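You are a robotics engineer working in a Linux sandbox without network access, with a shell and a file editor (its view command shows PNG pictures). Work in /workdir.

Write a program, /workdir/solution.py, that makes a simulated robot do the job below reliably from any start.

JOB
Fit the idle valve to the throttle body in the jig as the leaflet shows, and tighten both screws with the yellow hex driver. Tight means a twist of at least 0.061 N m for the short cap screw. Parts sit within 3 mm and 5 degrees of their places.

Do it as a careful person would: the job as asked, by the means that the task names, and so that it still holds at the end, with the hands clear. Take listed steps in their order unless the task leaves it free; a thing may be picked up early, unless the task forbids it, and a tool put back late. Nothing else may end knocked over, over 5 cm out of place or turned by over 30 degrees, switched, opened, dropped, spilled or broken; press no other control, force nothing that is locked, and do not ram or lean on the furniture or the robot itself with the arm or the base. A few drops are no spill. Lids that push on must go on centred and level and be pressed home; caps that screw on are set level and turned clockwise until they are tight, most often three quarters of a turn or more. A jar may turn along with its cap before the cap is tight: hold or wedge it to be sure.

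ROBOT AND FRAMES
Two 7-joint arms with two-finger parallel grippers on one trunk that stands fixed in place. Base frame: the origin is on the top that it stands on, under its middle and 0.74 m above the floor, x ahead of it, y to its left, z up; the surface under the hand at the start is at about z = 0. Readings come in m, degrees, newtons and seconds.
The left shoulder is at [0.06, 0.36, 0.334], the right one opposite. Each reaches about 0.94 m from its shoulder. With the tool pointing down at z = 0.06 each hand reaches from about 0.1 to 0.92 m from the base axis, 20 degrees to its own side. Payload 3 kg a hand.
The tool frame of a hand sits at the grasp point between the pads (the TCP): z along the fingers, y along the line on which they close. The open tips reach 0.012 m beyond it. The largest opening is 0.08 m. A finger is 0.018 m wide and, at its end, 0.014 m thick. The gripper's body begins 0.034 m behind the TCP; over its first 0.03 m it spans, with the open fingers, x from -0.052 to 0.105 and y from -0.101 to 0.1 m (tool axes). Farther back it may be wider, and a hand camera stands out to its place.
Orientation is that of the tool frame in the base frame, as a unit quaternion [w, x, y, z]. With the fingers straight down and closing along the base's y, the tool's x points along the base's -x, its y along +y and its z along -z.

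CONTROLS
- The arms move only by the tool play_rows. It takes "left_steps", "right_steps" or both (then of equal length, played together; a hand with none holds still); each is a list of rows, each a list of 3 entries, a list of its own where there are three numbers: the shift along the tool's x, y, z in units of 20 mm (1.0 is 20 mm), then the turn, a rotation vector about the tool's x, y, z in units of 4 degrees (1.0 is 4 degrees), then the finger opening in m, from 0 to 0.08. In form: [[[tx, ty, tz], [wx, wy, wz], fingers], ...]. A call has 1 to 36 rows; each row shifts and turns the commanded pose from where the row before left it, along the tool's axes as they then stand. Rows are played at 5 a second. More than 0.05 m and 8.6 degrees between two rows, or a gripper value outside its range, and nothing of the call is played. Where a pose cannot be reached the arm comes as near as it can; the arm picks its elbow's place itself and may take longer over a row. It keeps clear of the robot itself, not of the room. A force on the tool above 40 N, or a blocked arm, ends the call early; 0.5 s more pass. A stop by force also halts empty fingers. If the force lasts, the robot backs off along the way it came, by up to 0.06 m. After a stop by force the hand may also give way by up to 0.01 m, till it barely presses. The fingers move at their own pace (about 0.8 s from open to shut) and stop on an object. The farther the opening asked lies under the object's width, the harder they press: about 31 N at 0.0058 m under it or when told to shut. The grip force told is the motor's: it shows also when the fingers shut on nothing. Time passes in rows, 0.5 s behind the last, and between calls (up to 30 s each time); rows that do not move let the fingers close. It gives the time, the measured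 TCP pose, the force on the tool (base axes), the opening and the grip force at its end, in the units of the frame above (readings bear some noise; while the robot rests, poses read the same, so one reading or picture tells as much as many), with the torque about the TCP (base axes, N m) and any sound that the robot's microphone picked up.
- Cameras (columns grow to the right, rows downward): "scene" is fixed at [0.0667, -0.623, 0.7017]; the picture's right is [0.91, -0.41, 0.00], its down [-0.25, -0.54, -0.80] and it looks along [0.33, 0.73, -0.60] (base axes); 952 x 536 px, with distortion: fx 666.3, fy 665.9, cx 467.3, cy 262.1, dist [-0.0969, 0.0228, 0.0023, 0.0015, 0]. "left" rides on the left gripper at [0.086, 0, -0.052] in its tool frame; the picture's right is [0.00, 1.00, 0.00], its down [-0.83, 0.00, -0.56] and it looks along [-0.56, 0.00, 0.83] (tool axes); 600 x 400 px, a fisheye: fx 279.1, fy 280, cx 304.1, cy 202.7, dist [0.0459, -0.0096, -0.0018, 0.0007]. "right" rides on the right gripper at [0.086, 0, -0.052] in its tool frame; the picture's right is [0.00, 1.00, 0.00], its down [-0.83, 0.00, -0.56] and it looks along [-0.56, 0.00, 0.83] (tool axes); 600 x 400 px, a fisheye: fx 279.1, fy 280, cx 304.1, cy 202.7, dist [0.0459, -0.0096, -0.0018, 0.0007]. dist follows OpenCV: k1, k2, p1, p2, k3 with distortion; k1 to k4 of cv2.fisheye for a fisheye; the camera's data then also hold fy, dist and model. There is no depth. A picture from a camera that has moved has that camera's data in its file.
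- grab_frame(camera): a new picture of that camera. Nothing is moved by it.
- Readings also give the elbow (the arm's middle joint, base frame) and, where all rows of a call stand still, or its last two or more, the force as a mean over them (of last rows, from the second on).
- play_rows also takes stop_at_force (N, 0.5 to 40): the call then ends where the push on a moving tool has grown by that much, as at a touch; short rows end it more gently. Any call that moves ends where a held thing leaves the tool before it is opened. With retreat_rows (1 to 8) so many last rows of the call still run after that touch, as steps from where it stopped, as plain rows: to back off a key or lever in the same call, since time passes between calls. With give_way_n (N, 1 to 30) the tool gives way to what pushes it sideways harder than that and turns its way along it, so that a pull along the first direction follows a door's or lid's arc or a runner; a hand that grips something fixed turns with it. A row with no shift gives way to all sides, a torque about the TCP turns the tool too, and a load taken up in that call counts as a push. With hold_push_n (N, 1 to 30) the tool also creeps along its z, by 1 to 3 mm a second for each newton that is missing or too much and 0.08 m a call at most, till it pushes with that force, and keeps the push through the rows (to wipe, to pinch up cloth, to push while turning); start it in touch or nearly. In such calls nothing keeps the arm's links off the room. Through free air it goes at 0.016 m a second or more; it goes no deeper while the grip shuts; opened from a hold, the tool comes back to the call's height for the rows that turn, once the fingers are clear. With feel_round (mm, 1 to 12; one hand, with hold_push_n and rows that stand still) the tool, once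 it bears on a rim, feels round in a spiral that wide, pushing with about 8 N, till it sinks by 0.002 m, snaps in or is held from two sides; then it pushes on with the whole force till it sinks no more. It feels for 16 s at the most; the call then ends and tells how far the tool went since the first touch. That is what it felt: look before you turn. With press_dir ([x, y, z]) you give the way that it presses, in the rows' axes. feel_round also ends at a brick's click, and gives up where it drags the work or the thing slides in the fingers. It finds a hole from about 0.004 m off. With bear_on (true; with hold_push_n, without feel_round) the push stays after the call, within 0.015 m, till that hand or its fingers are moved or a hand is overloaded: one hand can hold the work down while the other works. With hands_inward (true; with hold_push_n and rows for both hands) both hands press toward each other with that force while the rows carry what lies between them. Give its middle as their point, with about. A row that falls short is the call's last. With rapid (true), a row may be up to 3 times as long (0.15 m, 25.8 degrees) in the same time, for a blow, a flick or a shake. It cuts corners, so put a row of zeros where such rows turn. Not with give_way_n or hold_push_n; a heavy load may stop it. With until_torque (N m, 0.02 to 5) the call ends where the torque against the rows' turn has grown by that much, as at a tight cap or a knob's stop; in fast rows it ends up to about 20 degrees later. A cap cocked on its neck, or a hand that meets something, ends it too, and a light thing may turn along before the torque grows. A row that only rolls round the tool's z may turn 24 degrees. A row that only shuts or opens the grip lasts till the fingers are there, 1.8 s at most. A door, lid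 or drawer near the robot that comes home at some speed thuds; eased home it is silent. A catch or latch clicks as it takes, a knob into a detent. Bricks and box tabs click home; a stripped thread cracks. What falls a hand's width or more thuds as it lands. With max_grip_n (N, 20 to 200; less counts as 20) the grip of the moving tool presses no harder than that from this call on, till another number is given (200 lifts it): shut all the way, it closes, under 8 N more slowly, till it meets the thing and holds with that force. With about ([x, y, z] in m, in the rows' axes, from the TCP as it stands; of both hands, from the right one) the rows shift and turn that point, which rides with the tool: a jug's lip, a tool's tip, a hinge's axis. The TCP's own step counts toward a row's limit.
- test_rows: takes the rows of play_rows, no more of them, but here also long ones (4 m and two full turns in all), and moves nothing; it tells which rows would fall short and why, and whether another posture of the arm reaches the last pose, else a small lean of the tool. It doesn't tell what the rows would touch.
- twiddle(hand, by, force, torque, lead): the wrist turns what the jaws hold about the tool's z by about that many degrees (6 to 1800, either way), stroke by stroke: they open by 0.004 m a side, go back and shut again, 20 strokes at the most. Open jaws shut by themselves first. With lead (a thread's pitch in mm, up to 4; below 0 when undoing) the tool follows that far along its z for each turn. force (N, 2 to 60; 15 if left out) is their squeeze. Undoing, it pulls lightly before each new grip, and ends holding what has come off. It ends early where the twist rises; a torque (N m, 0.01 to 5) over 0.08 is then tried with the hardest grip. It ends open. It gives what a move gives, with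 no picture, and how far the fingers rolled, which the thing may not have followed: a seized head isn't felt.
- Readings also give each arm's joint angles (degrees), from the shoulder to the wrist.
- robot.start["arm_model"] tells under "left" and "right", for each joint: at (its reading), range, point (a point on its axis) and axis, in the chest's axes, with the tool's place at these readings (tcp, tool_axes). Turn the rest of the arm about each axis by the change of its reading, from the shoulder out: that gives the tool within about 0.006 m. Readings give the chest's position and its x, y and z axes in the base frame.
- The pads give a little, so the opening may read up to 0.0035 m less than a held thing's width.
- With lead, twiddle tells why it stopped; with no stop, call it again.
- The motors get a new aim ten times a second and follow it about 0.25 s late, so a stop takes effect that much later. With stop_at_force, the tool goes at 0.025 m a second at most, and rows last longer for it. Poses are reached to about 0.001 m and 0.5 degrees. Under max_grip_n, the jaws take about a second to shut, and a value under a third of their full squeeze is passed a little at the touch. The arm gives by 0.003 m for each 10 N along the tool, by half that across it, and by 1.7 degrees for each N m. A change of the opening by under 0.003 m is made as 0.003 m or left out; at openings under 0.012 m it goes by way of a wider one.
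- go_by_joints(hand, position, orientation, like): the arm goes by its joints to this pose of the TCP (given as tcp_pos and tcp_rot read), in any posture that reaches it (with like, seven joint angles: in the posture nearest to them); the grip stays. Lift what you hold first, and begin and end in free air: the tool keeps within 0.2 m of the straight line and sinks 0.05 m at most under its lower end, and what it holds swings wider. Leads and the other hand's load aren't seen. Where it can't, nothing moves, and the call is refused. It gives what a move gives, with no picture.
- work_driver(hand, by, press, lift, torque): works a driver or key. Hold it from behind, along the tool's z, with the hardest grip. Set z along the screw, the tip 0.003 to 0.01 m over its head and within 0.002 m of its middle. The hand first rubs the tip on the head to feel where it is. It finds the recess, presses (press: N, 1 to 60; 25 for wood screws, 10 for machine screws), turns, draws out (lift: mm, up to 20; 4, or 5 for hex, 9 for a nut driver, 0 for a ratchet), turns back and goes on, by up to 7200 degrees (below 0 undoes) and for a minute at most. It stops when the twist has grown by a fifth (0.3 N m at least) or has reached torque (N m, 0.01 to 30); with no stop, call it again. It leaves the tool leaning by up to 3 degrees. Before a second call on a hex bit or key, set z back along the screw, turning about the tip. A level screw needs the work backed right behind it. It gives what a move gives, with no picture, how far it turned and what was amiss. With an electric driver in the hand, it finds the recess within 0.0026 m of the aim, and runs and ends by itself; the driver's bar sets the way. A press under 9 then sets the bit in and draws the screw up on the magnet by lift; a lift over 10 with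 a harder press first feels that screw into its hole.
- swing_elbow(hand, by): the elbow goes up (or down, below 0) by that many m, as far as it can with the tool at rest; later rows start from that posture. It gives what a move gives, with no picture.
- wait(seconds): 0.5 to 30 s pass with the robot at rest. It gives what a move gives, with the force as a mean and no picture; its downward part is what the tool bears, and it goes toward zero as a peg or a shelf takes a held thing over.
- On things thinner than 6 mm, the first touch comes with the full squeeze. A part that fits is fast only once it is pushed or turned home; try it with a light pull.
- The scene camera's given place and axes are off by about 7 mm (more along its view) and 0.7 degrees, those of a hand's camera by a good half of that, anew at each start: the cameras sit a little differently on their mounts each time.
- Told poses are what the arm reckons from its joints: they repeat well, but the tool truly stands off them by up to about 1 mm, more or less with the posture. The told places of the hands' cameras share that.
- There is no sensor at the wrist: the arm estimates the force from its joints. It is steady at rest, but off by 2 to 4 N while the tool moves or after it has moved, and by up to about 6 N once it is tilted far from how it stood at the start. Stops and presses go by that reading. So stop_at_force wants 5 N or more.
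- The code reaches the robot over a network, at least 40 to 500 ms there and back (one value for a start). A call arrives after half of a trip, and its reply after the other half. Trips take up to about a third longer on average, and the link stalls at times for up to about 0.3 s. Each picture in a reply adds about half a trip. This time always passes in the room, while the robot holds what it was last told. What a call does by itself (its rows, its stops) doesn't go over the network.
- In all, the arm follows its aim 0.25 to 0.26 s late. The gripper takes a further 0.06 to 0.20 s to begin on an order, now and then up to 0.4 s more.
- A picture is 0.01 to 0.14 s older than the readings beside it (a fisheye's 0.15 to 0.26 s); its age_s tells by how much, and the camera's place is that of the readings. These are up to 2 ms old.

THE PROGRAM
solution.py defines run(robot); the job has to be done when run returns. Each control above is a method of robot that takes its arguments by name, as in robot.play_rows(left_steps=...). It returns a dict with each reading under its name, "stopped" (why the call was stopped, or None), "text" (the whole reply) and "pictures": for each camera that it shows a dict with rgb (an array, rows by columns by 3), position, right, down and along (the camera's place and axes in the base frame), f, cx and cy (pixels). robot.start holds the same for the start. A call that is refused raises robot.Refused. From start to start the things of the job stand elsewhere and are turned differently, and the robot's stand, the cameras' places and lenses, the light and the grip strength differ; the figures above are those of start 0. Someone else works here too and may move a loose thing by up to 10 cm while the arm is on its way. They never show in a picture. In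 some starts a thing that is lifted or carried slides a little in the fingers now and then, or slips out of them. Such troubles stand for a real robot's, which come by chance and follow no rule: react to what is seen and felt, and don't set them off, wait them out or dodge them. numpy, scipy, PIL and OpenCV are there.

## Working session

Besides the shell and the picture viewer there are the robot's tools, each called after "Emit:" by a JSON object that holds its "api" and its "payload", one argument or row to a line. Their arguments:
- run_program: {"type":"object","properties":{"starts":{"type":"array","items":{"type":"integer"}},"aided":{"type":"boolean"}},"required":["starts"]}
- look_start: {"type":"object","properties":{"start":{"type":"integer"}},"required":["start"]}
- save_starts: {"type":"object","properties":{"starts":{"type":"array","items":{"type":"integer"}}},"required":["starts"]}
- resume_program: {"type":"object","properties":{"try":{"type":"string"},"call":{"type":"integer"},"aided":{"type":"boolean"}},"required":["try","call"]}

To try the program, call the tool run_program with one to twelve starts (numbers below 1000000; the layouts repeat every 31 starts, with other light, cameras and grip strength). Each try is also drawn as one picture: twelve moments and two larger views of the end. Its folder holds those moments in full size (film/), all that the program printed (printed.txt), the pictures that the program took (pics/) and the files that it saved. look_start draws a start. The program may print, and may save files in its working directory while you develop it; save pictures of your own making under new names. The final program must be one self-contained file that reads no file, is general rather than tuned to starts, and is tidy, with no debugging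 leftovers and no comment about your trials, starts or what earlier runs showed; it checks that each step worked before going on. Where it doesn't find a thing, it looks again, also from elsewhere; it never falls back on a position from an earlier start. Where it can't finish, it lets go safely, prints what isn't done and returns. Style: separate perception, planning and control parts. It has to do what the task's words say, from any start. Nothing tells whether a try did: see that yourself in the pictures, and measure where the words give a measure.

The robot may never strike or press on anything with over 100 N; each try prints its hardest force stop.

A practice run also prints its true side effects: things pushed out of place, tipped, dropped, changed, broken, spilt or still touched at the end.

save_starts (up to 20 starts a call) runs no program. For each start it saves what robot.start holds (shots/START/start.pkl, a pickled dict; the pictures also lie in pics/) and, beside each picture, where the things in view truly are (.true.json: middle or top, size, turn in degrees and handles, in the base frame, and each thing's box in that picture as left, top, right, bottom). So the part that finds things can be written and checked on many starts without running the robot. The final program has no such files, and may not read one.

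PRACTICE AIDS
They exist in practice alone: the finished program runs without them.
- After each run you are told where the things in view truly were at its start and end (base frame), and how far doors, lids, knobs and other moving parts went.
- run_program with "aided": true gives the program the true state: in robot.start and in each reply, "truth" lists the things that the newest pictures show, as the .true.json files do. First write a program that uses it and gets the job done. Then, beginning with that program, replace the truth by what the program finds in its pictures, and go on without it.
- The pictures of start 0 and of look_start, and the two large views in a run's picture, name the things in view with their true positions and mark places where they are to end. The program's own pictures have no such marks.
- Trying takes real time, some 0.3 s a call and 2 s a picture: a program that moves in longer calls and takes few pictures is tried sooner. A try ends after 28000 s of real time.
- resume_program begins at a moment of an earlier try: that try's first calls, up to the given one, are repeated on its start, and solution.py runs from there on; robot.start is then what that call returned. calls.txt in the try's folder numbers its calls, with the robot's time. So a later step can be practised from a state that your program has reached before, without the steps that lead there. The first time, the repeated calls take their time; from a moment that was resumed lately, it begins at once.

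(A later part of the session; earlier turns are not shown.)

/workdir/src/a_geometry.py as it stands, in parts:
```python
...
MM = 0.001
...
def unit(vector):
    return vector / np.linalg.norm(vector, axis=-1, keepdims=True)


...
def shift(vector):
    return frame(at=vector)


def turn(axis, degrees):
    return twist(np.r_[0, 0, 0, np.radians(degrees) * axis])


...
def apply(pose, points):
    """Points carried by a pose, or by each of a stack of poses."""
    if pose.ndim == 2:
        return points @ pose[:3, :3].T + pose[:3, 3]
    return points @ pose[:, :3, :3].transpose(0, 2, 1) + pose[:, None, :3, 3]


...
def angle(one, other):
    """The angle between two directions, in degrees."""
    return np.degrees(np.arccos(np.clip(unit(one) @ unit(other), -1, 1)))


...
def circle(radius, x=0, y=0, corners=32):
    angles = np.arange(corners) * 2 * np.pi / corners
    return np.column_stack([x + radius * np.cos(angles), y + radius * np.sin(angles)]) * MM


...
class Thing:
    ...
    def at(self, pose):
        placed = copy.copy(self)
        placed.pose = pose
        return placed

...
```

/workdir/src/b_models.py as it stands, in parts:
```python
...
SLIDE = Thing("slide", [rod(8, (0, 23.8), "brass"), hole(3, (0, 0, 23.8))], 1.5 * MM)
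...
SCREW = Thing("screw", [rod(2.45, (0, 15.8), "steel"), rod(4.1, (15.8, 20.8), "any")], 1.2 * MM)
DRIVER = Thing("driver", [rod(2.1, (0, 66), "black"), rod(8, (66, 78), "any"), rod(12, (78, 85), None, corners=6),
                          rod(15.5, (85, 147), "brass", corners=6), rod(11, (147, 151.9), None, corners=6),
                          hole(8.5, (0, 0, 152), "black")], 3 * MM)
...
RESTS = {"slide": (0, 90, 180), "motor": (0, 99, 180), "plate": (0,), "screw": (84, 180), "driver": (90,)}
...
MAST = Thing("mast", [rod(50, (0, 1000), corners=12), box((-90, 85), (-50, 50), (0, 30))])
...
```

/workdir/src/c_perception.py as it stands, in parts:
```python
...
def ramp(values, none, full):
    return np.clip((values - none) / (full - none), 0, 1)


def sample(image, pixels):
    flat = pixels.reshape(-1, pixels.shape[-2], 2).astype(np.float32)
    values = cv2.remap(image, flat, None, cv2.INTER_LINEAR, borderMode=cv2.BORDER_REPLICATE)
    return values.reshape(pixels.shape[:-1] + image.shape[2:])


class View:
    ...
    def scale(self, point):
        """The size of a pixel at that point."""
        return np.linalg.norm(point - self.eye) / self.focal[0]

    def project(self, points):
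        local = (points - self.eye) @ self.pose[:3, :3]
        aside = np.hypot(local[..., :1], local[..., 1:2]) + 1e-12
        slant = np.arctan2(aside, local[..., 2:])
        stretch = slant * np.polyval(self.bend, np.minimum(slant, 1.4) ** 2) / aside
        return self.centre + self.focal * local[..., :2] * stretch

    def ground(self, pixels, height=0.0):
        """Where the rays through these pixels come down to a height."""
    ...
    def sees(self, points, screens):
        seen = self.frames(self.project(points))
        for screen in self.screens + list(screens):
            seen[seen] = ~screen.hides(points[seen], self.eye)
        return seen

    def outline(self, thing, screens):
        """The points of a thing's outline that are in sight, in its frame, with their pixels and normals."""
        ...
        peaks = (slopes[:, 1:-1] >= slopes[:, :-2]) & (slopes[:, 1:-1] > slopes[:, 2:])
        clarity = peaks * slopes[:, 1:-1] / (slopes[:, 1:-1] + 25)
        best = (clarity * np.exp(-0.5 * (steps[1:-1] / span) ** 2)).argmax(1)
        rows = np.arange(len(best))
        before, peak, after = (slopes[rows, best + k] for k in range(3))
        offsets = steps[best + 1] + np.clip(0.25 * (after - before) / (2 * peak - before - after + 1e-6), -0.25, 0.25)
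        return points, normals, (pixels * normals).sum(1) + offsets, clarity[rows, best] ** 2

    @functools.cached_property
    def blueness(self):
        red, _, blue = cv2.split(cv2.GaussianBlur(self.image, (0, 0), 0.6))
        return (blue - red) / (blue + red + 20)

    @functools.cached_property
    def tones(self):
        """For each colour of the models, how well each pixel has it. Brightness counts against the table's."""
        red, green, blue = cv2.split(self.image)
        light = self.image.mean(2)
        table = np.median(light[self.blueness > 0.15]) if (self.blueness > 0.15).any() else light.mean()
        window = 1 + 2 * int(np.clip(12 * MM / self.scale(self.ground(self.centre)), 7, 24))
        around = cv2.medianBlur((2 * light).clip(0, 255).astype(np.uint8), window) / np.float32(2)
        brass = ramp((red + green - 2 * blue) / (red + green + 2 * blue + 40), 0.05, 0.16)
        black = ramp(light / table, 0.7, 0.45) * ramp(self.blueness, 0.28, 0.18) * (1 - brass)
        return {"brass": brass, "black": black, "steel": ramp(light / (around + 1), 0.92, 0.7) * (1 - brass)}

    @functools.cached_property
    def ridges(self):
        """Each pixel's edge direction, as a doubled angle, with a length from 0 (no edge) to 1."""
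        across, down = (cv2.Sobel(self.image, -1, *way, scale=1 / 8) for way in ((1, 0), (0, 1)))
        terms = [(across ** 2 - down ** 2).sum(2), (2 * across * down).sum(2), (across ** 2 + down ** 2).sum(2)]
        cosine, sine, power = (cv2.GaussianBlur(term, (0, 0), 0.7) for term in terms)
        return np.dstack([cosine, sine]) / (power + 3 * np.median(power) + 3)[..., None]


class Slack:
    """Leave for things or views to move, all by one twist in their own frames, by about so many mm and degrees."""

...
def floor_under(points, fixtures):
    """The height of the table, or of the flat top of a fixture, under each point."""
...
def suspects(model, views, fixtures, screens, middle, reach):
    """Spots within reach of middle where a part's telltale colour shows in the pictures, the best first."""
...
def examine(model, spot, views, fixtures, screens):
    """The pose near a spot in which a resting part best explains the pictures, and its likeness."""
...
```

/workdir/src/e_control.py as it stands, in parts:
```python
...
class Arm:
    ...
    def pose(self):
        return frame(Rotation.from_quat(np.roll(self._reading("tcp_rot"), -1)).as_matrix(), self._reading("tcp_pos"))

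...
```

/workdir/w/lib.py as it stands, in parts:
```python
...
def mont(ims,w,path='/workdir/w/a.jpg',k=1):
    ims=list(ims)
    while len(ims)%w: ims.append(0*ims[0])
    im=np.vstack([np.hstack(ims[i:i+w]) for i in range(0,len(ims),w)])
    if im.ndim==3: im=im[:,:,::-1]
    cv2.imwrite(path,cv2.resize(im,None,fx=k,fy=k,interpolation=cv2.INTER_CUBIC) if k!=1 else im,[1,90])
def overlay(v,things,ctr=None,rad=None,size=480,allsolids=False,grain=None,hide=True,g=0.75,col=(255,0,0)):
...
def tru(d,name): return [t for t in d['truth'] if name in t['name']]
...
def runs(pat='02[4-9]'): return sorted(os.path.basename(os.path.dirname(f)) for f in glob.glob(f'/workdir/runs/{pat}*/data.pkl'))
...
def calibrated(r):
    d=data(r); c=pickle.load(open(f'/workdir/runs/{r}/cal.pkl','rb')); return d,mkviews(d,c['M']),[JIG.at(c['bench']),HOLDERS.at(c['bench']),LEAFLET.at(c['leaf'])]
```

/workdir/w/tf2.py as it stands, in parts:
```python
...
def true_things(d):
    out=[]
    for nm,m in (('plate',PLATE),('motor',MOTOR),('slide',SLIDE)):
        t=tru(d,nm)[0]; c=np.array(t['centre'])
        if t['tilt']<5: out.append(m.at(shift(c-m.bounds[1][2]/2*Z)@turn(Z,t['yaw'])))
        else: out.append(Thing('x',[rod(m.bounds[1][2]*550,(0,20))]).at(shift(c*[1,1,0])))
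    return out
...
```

View /workdir/w/a.jpg

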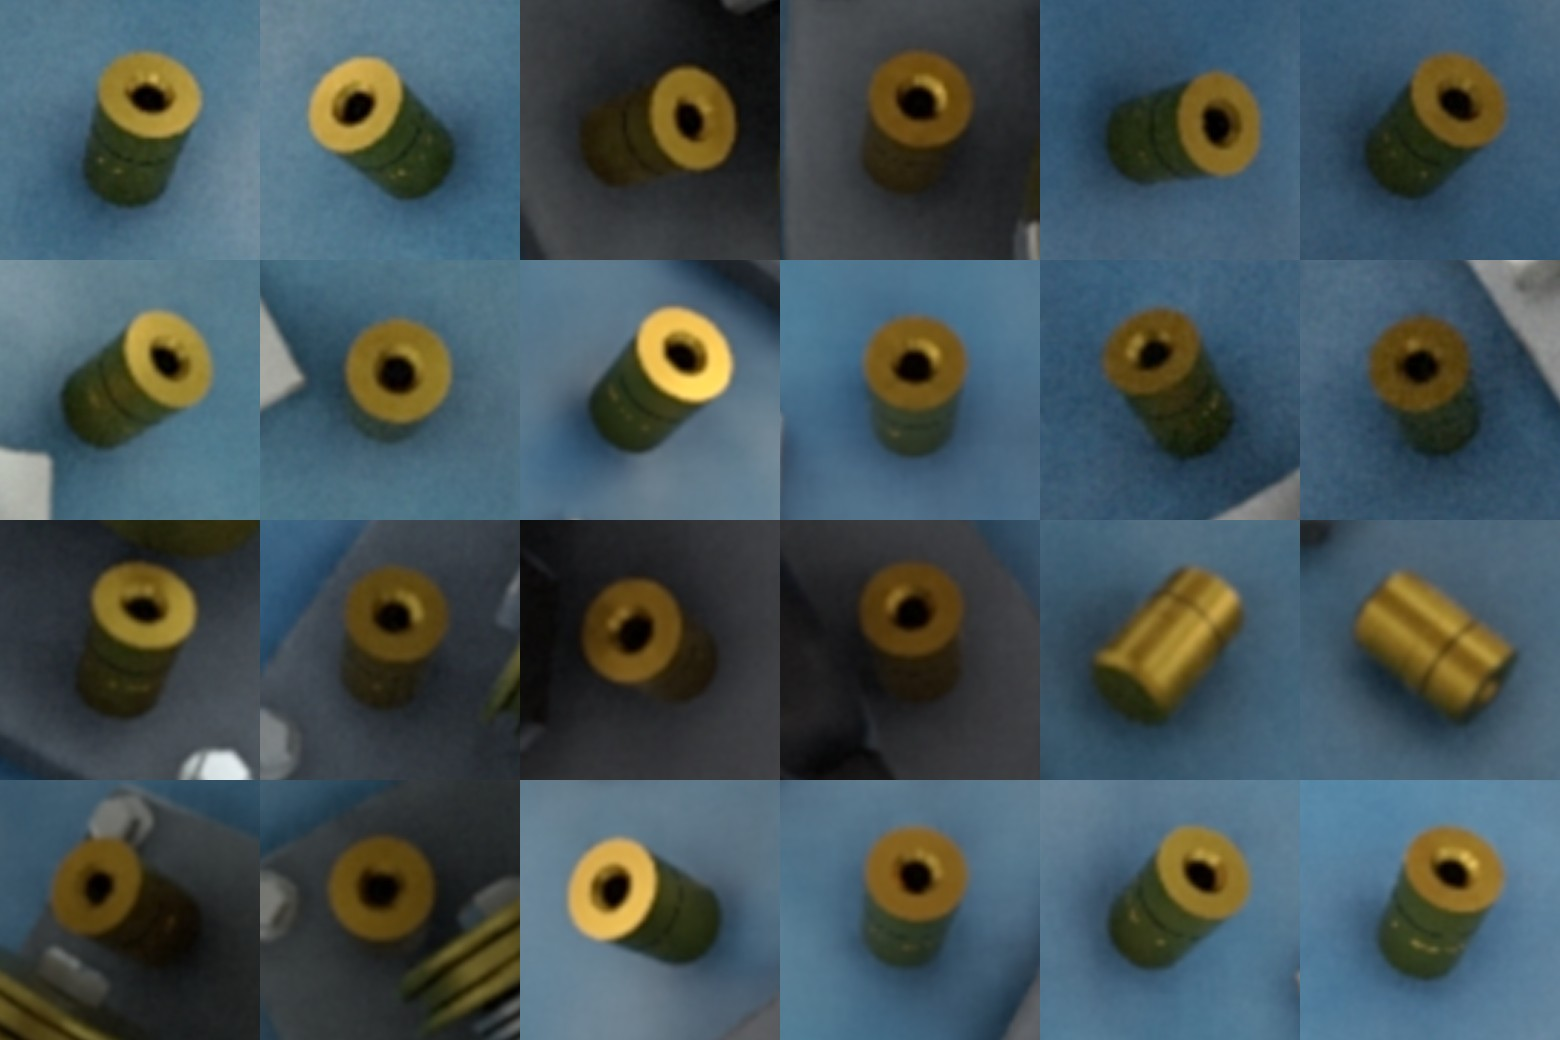

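```bash
cd /workdir; python3 - <<'EOF'
import re
p='src/c_perception.py'; s=open(p).read()
old=s[s.index("    @functools.cached_property\n    def tones"):s.index("    @functools.cached_property\n    def ridges")]
new='''    @functools.cached_property
    def tones(self):
        """For each colour of the models, how well each pixel has it. Black counts against the table's light.

        Steel mirrors the room, so it shows only as something small that differs from its background.
        """
        red, green, blue = cv2.split(self.image)
        light = self.image.mean(2)
        table = np.median(light[self.blueness > 0.15]) if (self.blueness > 0.15).any() else light.mean()
        brass = ramp((red + green - 2 * blue) / (red + green + 2 * blue + 40), 0.05, 0.16)
        black = ramp(light / table, 0.7, 0.45) * ramp(self.blueness, 0.28, 0.18) * (1 - brass)
        window = 1 + 2 * int(np.clip(12 * MM / self.scale(self.ground(self.centre)), 7, 24))
        around = cv2.medianBlur(self.image.round().astype(np.uint8), window).astype(np.float32)
        differs = np.abs(self.image - around).mean(2) / (around.mean(2) + 15)
        steel = ramp(cv2.morphologyEx(differs, cv2.MORPH_CLOSE, np.ones((3, 3))), 0.06, 0.2) * (1 - brass)
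        return {"brass": brass, "black": black, "steel": steel}

    def discount(self, fixtures):
        """Keep the fixtures' own edges, holes and bolts from passing for steel."""
        known = np.zeros(self.image.shape[:2], np.uint8)
        for thing in fixtures:
            points, pixels, normals = self.outline(thing, [other for other in fixtures if other is not thing])
            lengths = 0.6 * thing.grain * self.focal[0] / np.linalg.norm(apply(thing.pose, points) - self.eye, axis=1)
            along = normals[:, ::-1] * [-1, 1] * lengths[:, None]
            cv2.polylines(known, np.stack([pixels - along, pixels + along], 1).round().astype(np.int32), False, 1, 3)
        self.tones["steel"] *= 1 - cv2.morphologyEx(known, cv2.MORPH_CLOSE, np.ones((5, 5)))

'''
s=s.replace(old,new)
s+='''


def hole_seen(slide, views, screens):
    """Above 0 where the pictures show the slide's hole at its upper end, below 0 at its lower, else 0."""
    length, votes = SLIDE.bounds[1][2], []
    rings = np.array([np.column_stack([circle(radius, corners=12), np.zeros(12)]) for radius in (0.8, 1.6, 2.4, 6)])
    for view, (height, way) in itertools.product(views, ((length, 1), (0, -1))):
        points = apply(slide.pose, rings + height * Z)
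        facing = unit(view.eye - points[0, 0]) @ slide.pose[:3, 2] * way
        if facing > 0.5 and view.scale(points[0, 0]) < 0.9 * MM and view.sees(np.vstack(points), screens).mean() > 0.8:
            light = sample(view.image, view.project(points)).mean(2)
            votes.append(way * np.clip(0.62 - np.percentile(light[:3], 20) / np.median(light[3]), -0.3, 0.3))
    return np.mean(votes) if votes else 0.0
'''
open(p,'w').write(s)
EOF
cd w; cat > tf4.py <<'EOF'
from lib import *
from tf2 import true_things
for r in runs(*sys.argv[1:]):
    d,V,F=calibrated(r); known=[DRIVER.at(F[0].pose@shift([.04,-.26,.004])@turn(Z,90))]+true_things(d); m=SCREW
    for v in V: v.discount(F+known[:1])
    TT=[np.array(t['centre']) for t in tru(d,'screw')]
    def fmt(res,n):
        line=''
        for (sc,th),k in res[:n]:
            e=min(np.linalg.norm(th.middle-u) for u in TT)*1000; line+=' [%.2f #%d %s]'%(sc,k,'e%.1f t%d'%(e,angle(th.pose[:3,2],Z)) if e<8 else str(((th.middle-F[0].pose[:3,3])*1000).round().astype(int)))
        return line
    C=[v for v in V if v.tag in('survey','jig')]
    S,c=suspects(m,C,F[:2],F+known,(0.33,-0.1),(0.29,0.52))
    rk=[[(k,round(c[k],2)) for k in range(len(S)) if np.linalg.norm(S[k]-t)<.012][:1] for t in TT]
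    res=[(examine(m,s,C,F[:2],F+known),k) for k,s in enumerate(S[:8])]; res.sort(key=lambda x:-x[0][0])
    print(r[4:],f'n{len(S)}',' '.join('#%d:%.2f'%x[0] if x else 'none' for x in rk),fmt(res,4))
    line='      '
    for T in TT:
        C=[v for v in V if 'screw' in v.tag and np.linalg.norm(v.project(T)-[304,153])<25]
        if not C: continue
        S,c=suspects(m,C,F[:2],F+known,T[:2],(0.06,0.06)); rk=[k for k in range(len(S)) if np.linalg.norm(S[k]-T)<.012][:1]
        res=[(examine(m,s,C,F[:2],F+known),k) for k,s in enumerate(S[:4])]; res.sort(key=lambda x:-x[0][0]); line+=f' || n{len(S)} {rk}'+fmt(res,2)
    T=np.array(tru(d,'slide')[0]['centre']); C=[v for v in V if 'slide' in v.tag]
    if C:
        sc,th=examine(SLIDE,np.r_[T[:2],floor_under(T[None],F[:2])],C,F[:2],F); line+=' slide %.2f t%d hole %.2f'%(sc,angle(th.pose[:3,2],Z),hole_seen(th,C,F))
    print(line,flush=True)
EOF
(python3 tf4.py '02*_start[12]' > /tmp/o1 2>&1 &) ; python3 tf4.py '02*_start2[4-9]' ; cat /tmp/o1
```

```text
start24 n105 #2:0.68 #0:0.87  [0.37 #0 e1.4 t84] [0.23 #3 [-145   -7    4]] [0.22 #2 e0.5 t84] [0.11 #1 [-150    9    4]]
       || n11 [0] [0.63 #1 [ 2 34 22]] [0.29 #0 e1.6 t80] || n5 [0] [0.49 #0 e0.6 t84] [0.46 #2 [-161    6   11]] slide 0.82 t179 hole -0.30
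start25 n92 #0:0.86 #2:0.64  [0.44 #0 e1.2 t82] [0.33 #2 e0.5 t85] [0.14 #5 [-33 -21  15]] [0.12 #3 [-52 154   6]]
       || n12 [0] [0.48 #0 e1.0 t83] [0.28 #1 [ 45 153   9]] || n9 [1] [0.50 #0 e1.3 t82] [0.31 #1 e0.8 t84] slide 0.67 t0 hole 0.30
start26 n107 #0:0.79 #2:0.76  [0.42 #0 e0.9 t84] [0.29 #1 [  46 -289   13]] [0.22 #2 e0.4 t83] [0.12 #6 [-57 154   6]]
       || n8 [0] [0.44 #0 e1.1 t83] [0.24 #1 e0.5 t84] || n13 [0] [0.37 #1 e1.8 t85] [0.24 #0 e0.3 t85] slide 0.63 t92 hole 0.00
start28 n110 #1:0.76 #2:0.76  [0.47 #2 e1.5 t85] [0.45 #1 e1.2 t84] [0.13 #0 [ 75 381   4]] [0.08 #4 [-53 154   6]]
       || n8 [0] [0.43 #0 e1.5 t83] [0.16 #3 [-82 156   5]] || n11 [0] [0.44 #0 e0.8 t87] [0.19 #1 [ 41 153   6]] slide 0.67 t0 hole 0.30
start24 n105 #2:0.68 #0:0.87  [0.37 #0 e1.4 t84] [0.23 #3 [-145   -7    4]] [0.22 #2 e0.5 t84] [0.11 #1 [-150    9    4]]
       || n11 [0] [0.63 #1 [ 2 34 22]] [0.29 #0 e1.6 t80] || n5 [0] [0.49 #0 e0.6 t84] [0.46 #2 [-161    6   11]] slide 0.82 t179 hole -0.30
start1 n108 #1:0.85 #0:0.88  [0.48 #0 e0.9 t83] [0.44 #1 e1.7 t81] [0.22 #4 [-22  14  16]] [0.12 #2 [-49 162   6]]
       || n9 [0] [0.50 #0 e1.3 t82] [0.12 #2 [ 11 -94  16]] || n2 [0] [0.56 #0 e0.5 t84] [0.00 #1 [-151  -12    3]] slide 0.80 t179 hole -0.30
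start11 n99 #1:0.87 #0:0.87 none  [0.69 #3 [-32 -18  22]] [0.43 #0 e1.6 t85] [0.40 #4 [-34  20  22]] [0.34 #1 e1.1 t85]
       || n2 [0] [0.51 #0 e1.3 t84] [0.01 #1 [-232  -34    4]] || n2 [1] [0.13 #1 e0.9 t85] [0.11 #0 [-219 -265    4]] slide 0.82 t178 hole -0.30
```

```bash
cd /workdir/w; cat > v3.py <<'EOF'
from lib import *
from tf2 import true_things
ims=[]
for r,idx in (('025_start26',1),('025_start25',1),('024_start24',0),('025_start19',0),('025_start19',1)):
    d,V,F=calibrated(r); known=[DRIVER.at(F[0].pose@shift([.04,-.26,.004])@turn(Z,90))]+true_things(d); m=SCREW
    RESTS['screw']=(84,)
    for v in V: v.discount(F+known[:1])
    T=np.array(tru(d,'screw')[idx]['centre'])
    C=[v for v in V if 'screw' in v.tag and np.linalg.norm(v.project(T)-[304,153])<25]
    if len(C)<2 or (r=='025_start19' and T[2]<.01): continue
    S,c=suspects(m,C,F[:2],F+known,T[:2],(0.02,0.02))
    res=[examine(m,s,C,F[:2],F+known) for s in S[:2]]; print(r,[round(x[0],2) for x in res])
    res=(res*2)[:2]
    ims+=[overlay(v,[th],T,0.02,260,g=0.6) for _,th in res for v in C[:2]]
    for v in C[:2]:
        w=copy.copy(v); w.image=np.dstack([v.tones['steel']*215]*3); ims.append(overlay(w,[],T,0.02,260,g=1))
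d,V,F=calibrated('024_start24'); T=apply(F[0].pose,np.array([-.155,0,0.004]))
vs=sorted([v for v in V if v.sees(T[None],F)[0]],key=lambda v:v.scale(T))[:6]
ims+=[overlay(v,[MAST],T,0.05,260,allsolids=True) for v in vs]
mont(ims,6)
EOF
python3 v3.py
```

```text
025_start26 [np.float64(0.24), np.float64(0.02)]
025_start25 [np.float64(0.31)]
024_start24 [np.float64(0.29), np.float64(0.04)]
025_start19 [np.float64(0.31)]
```

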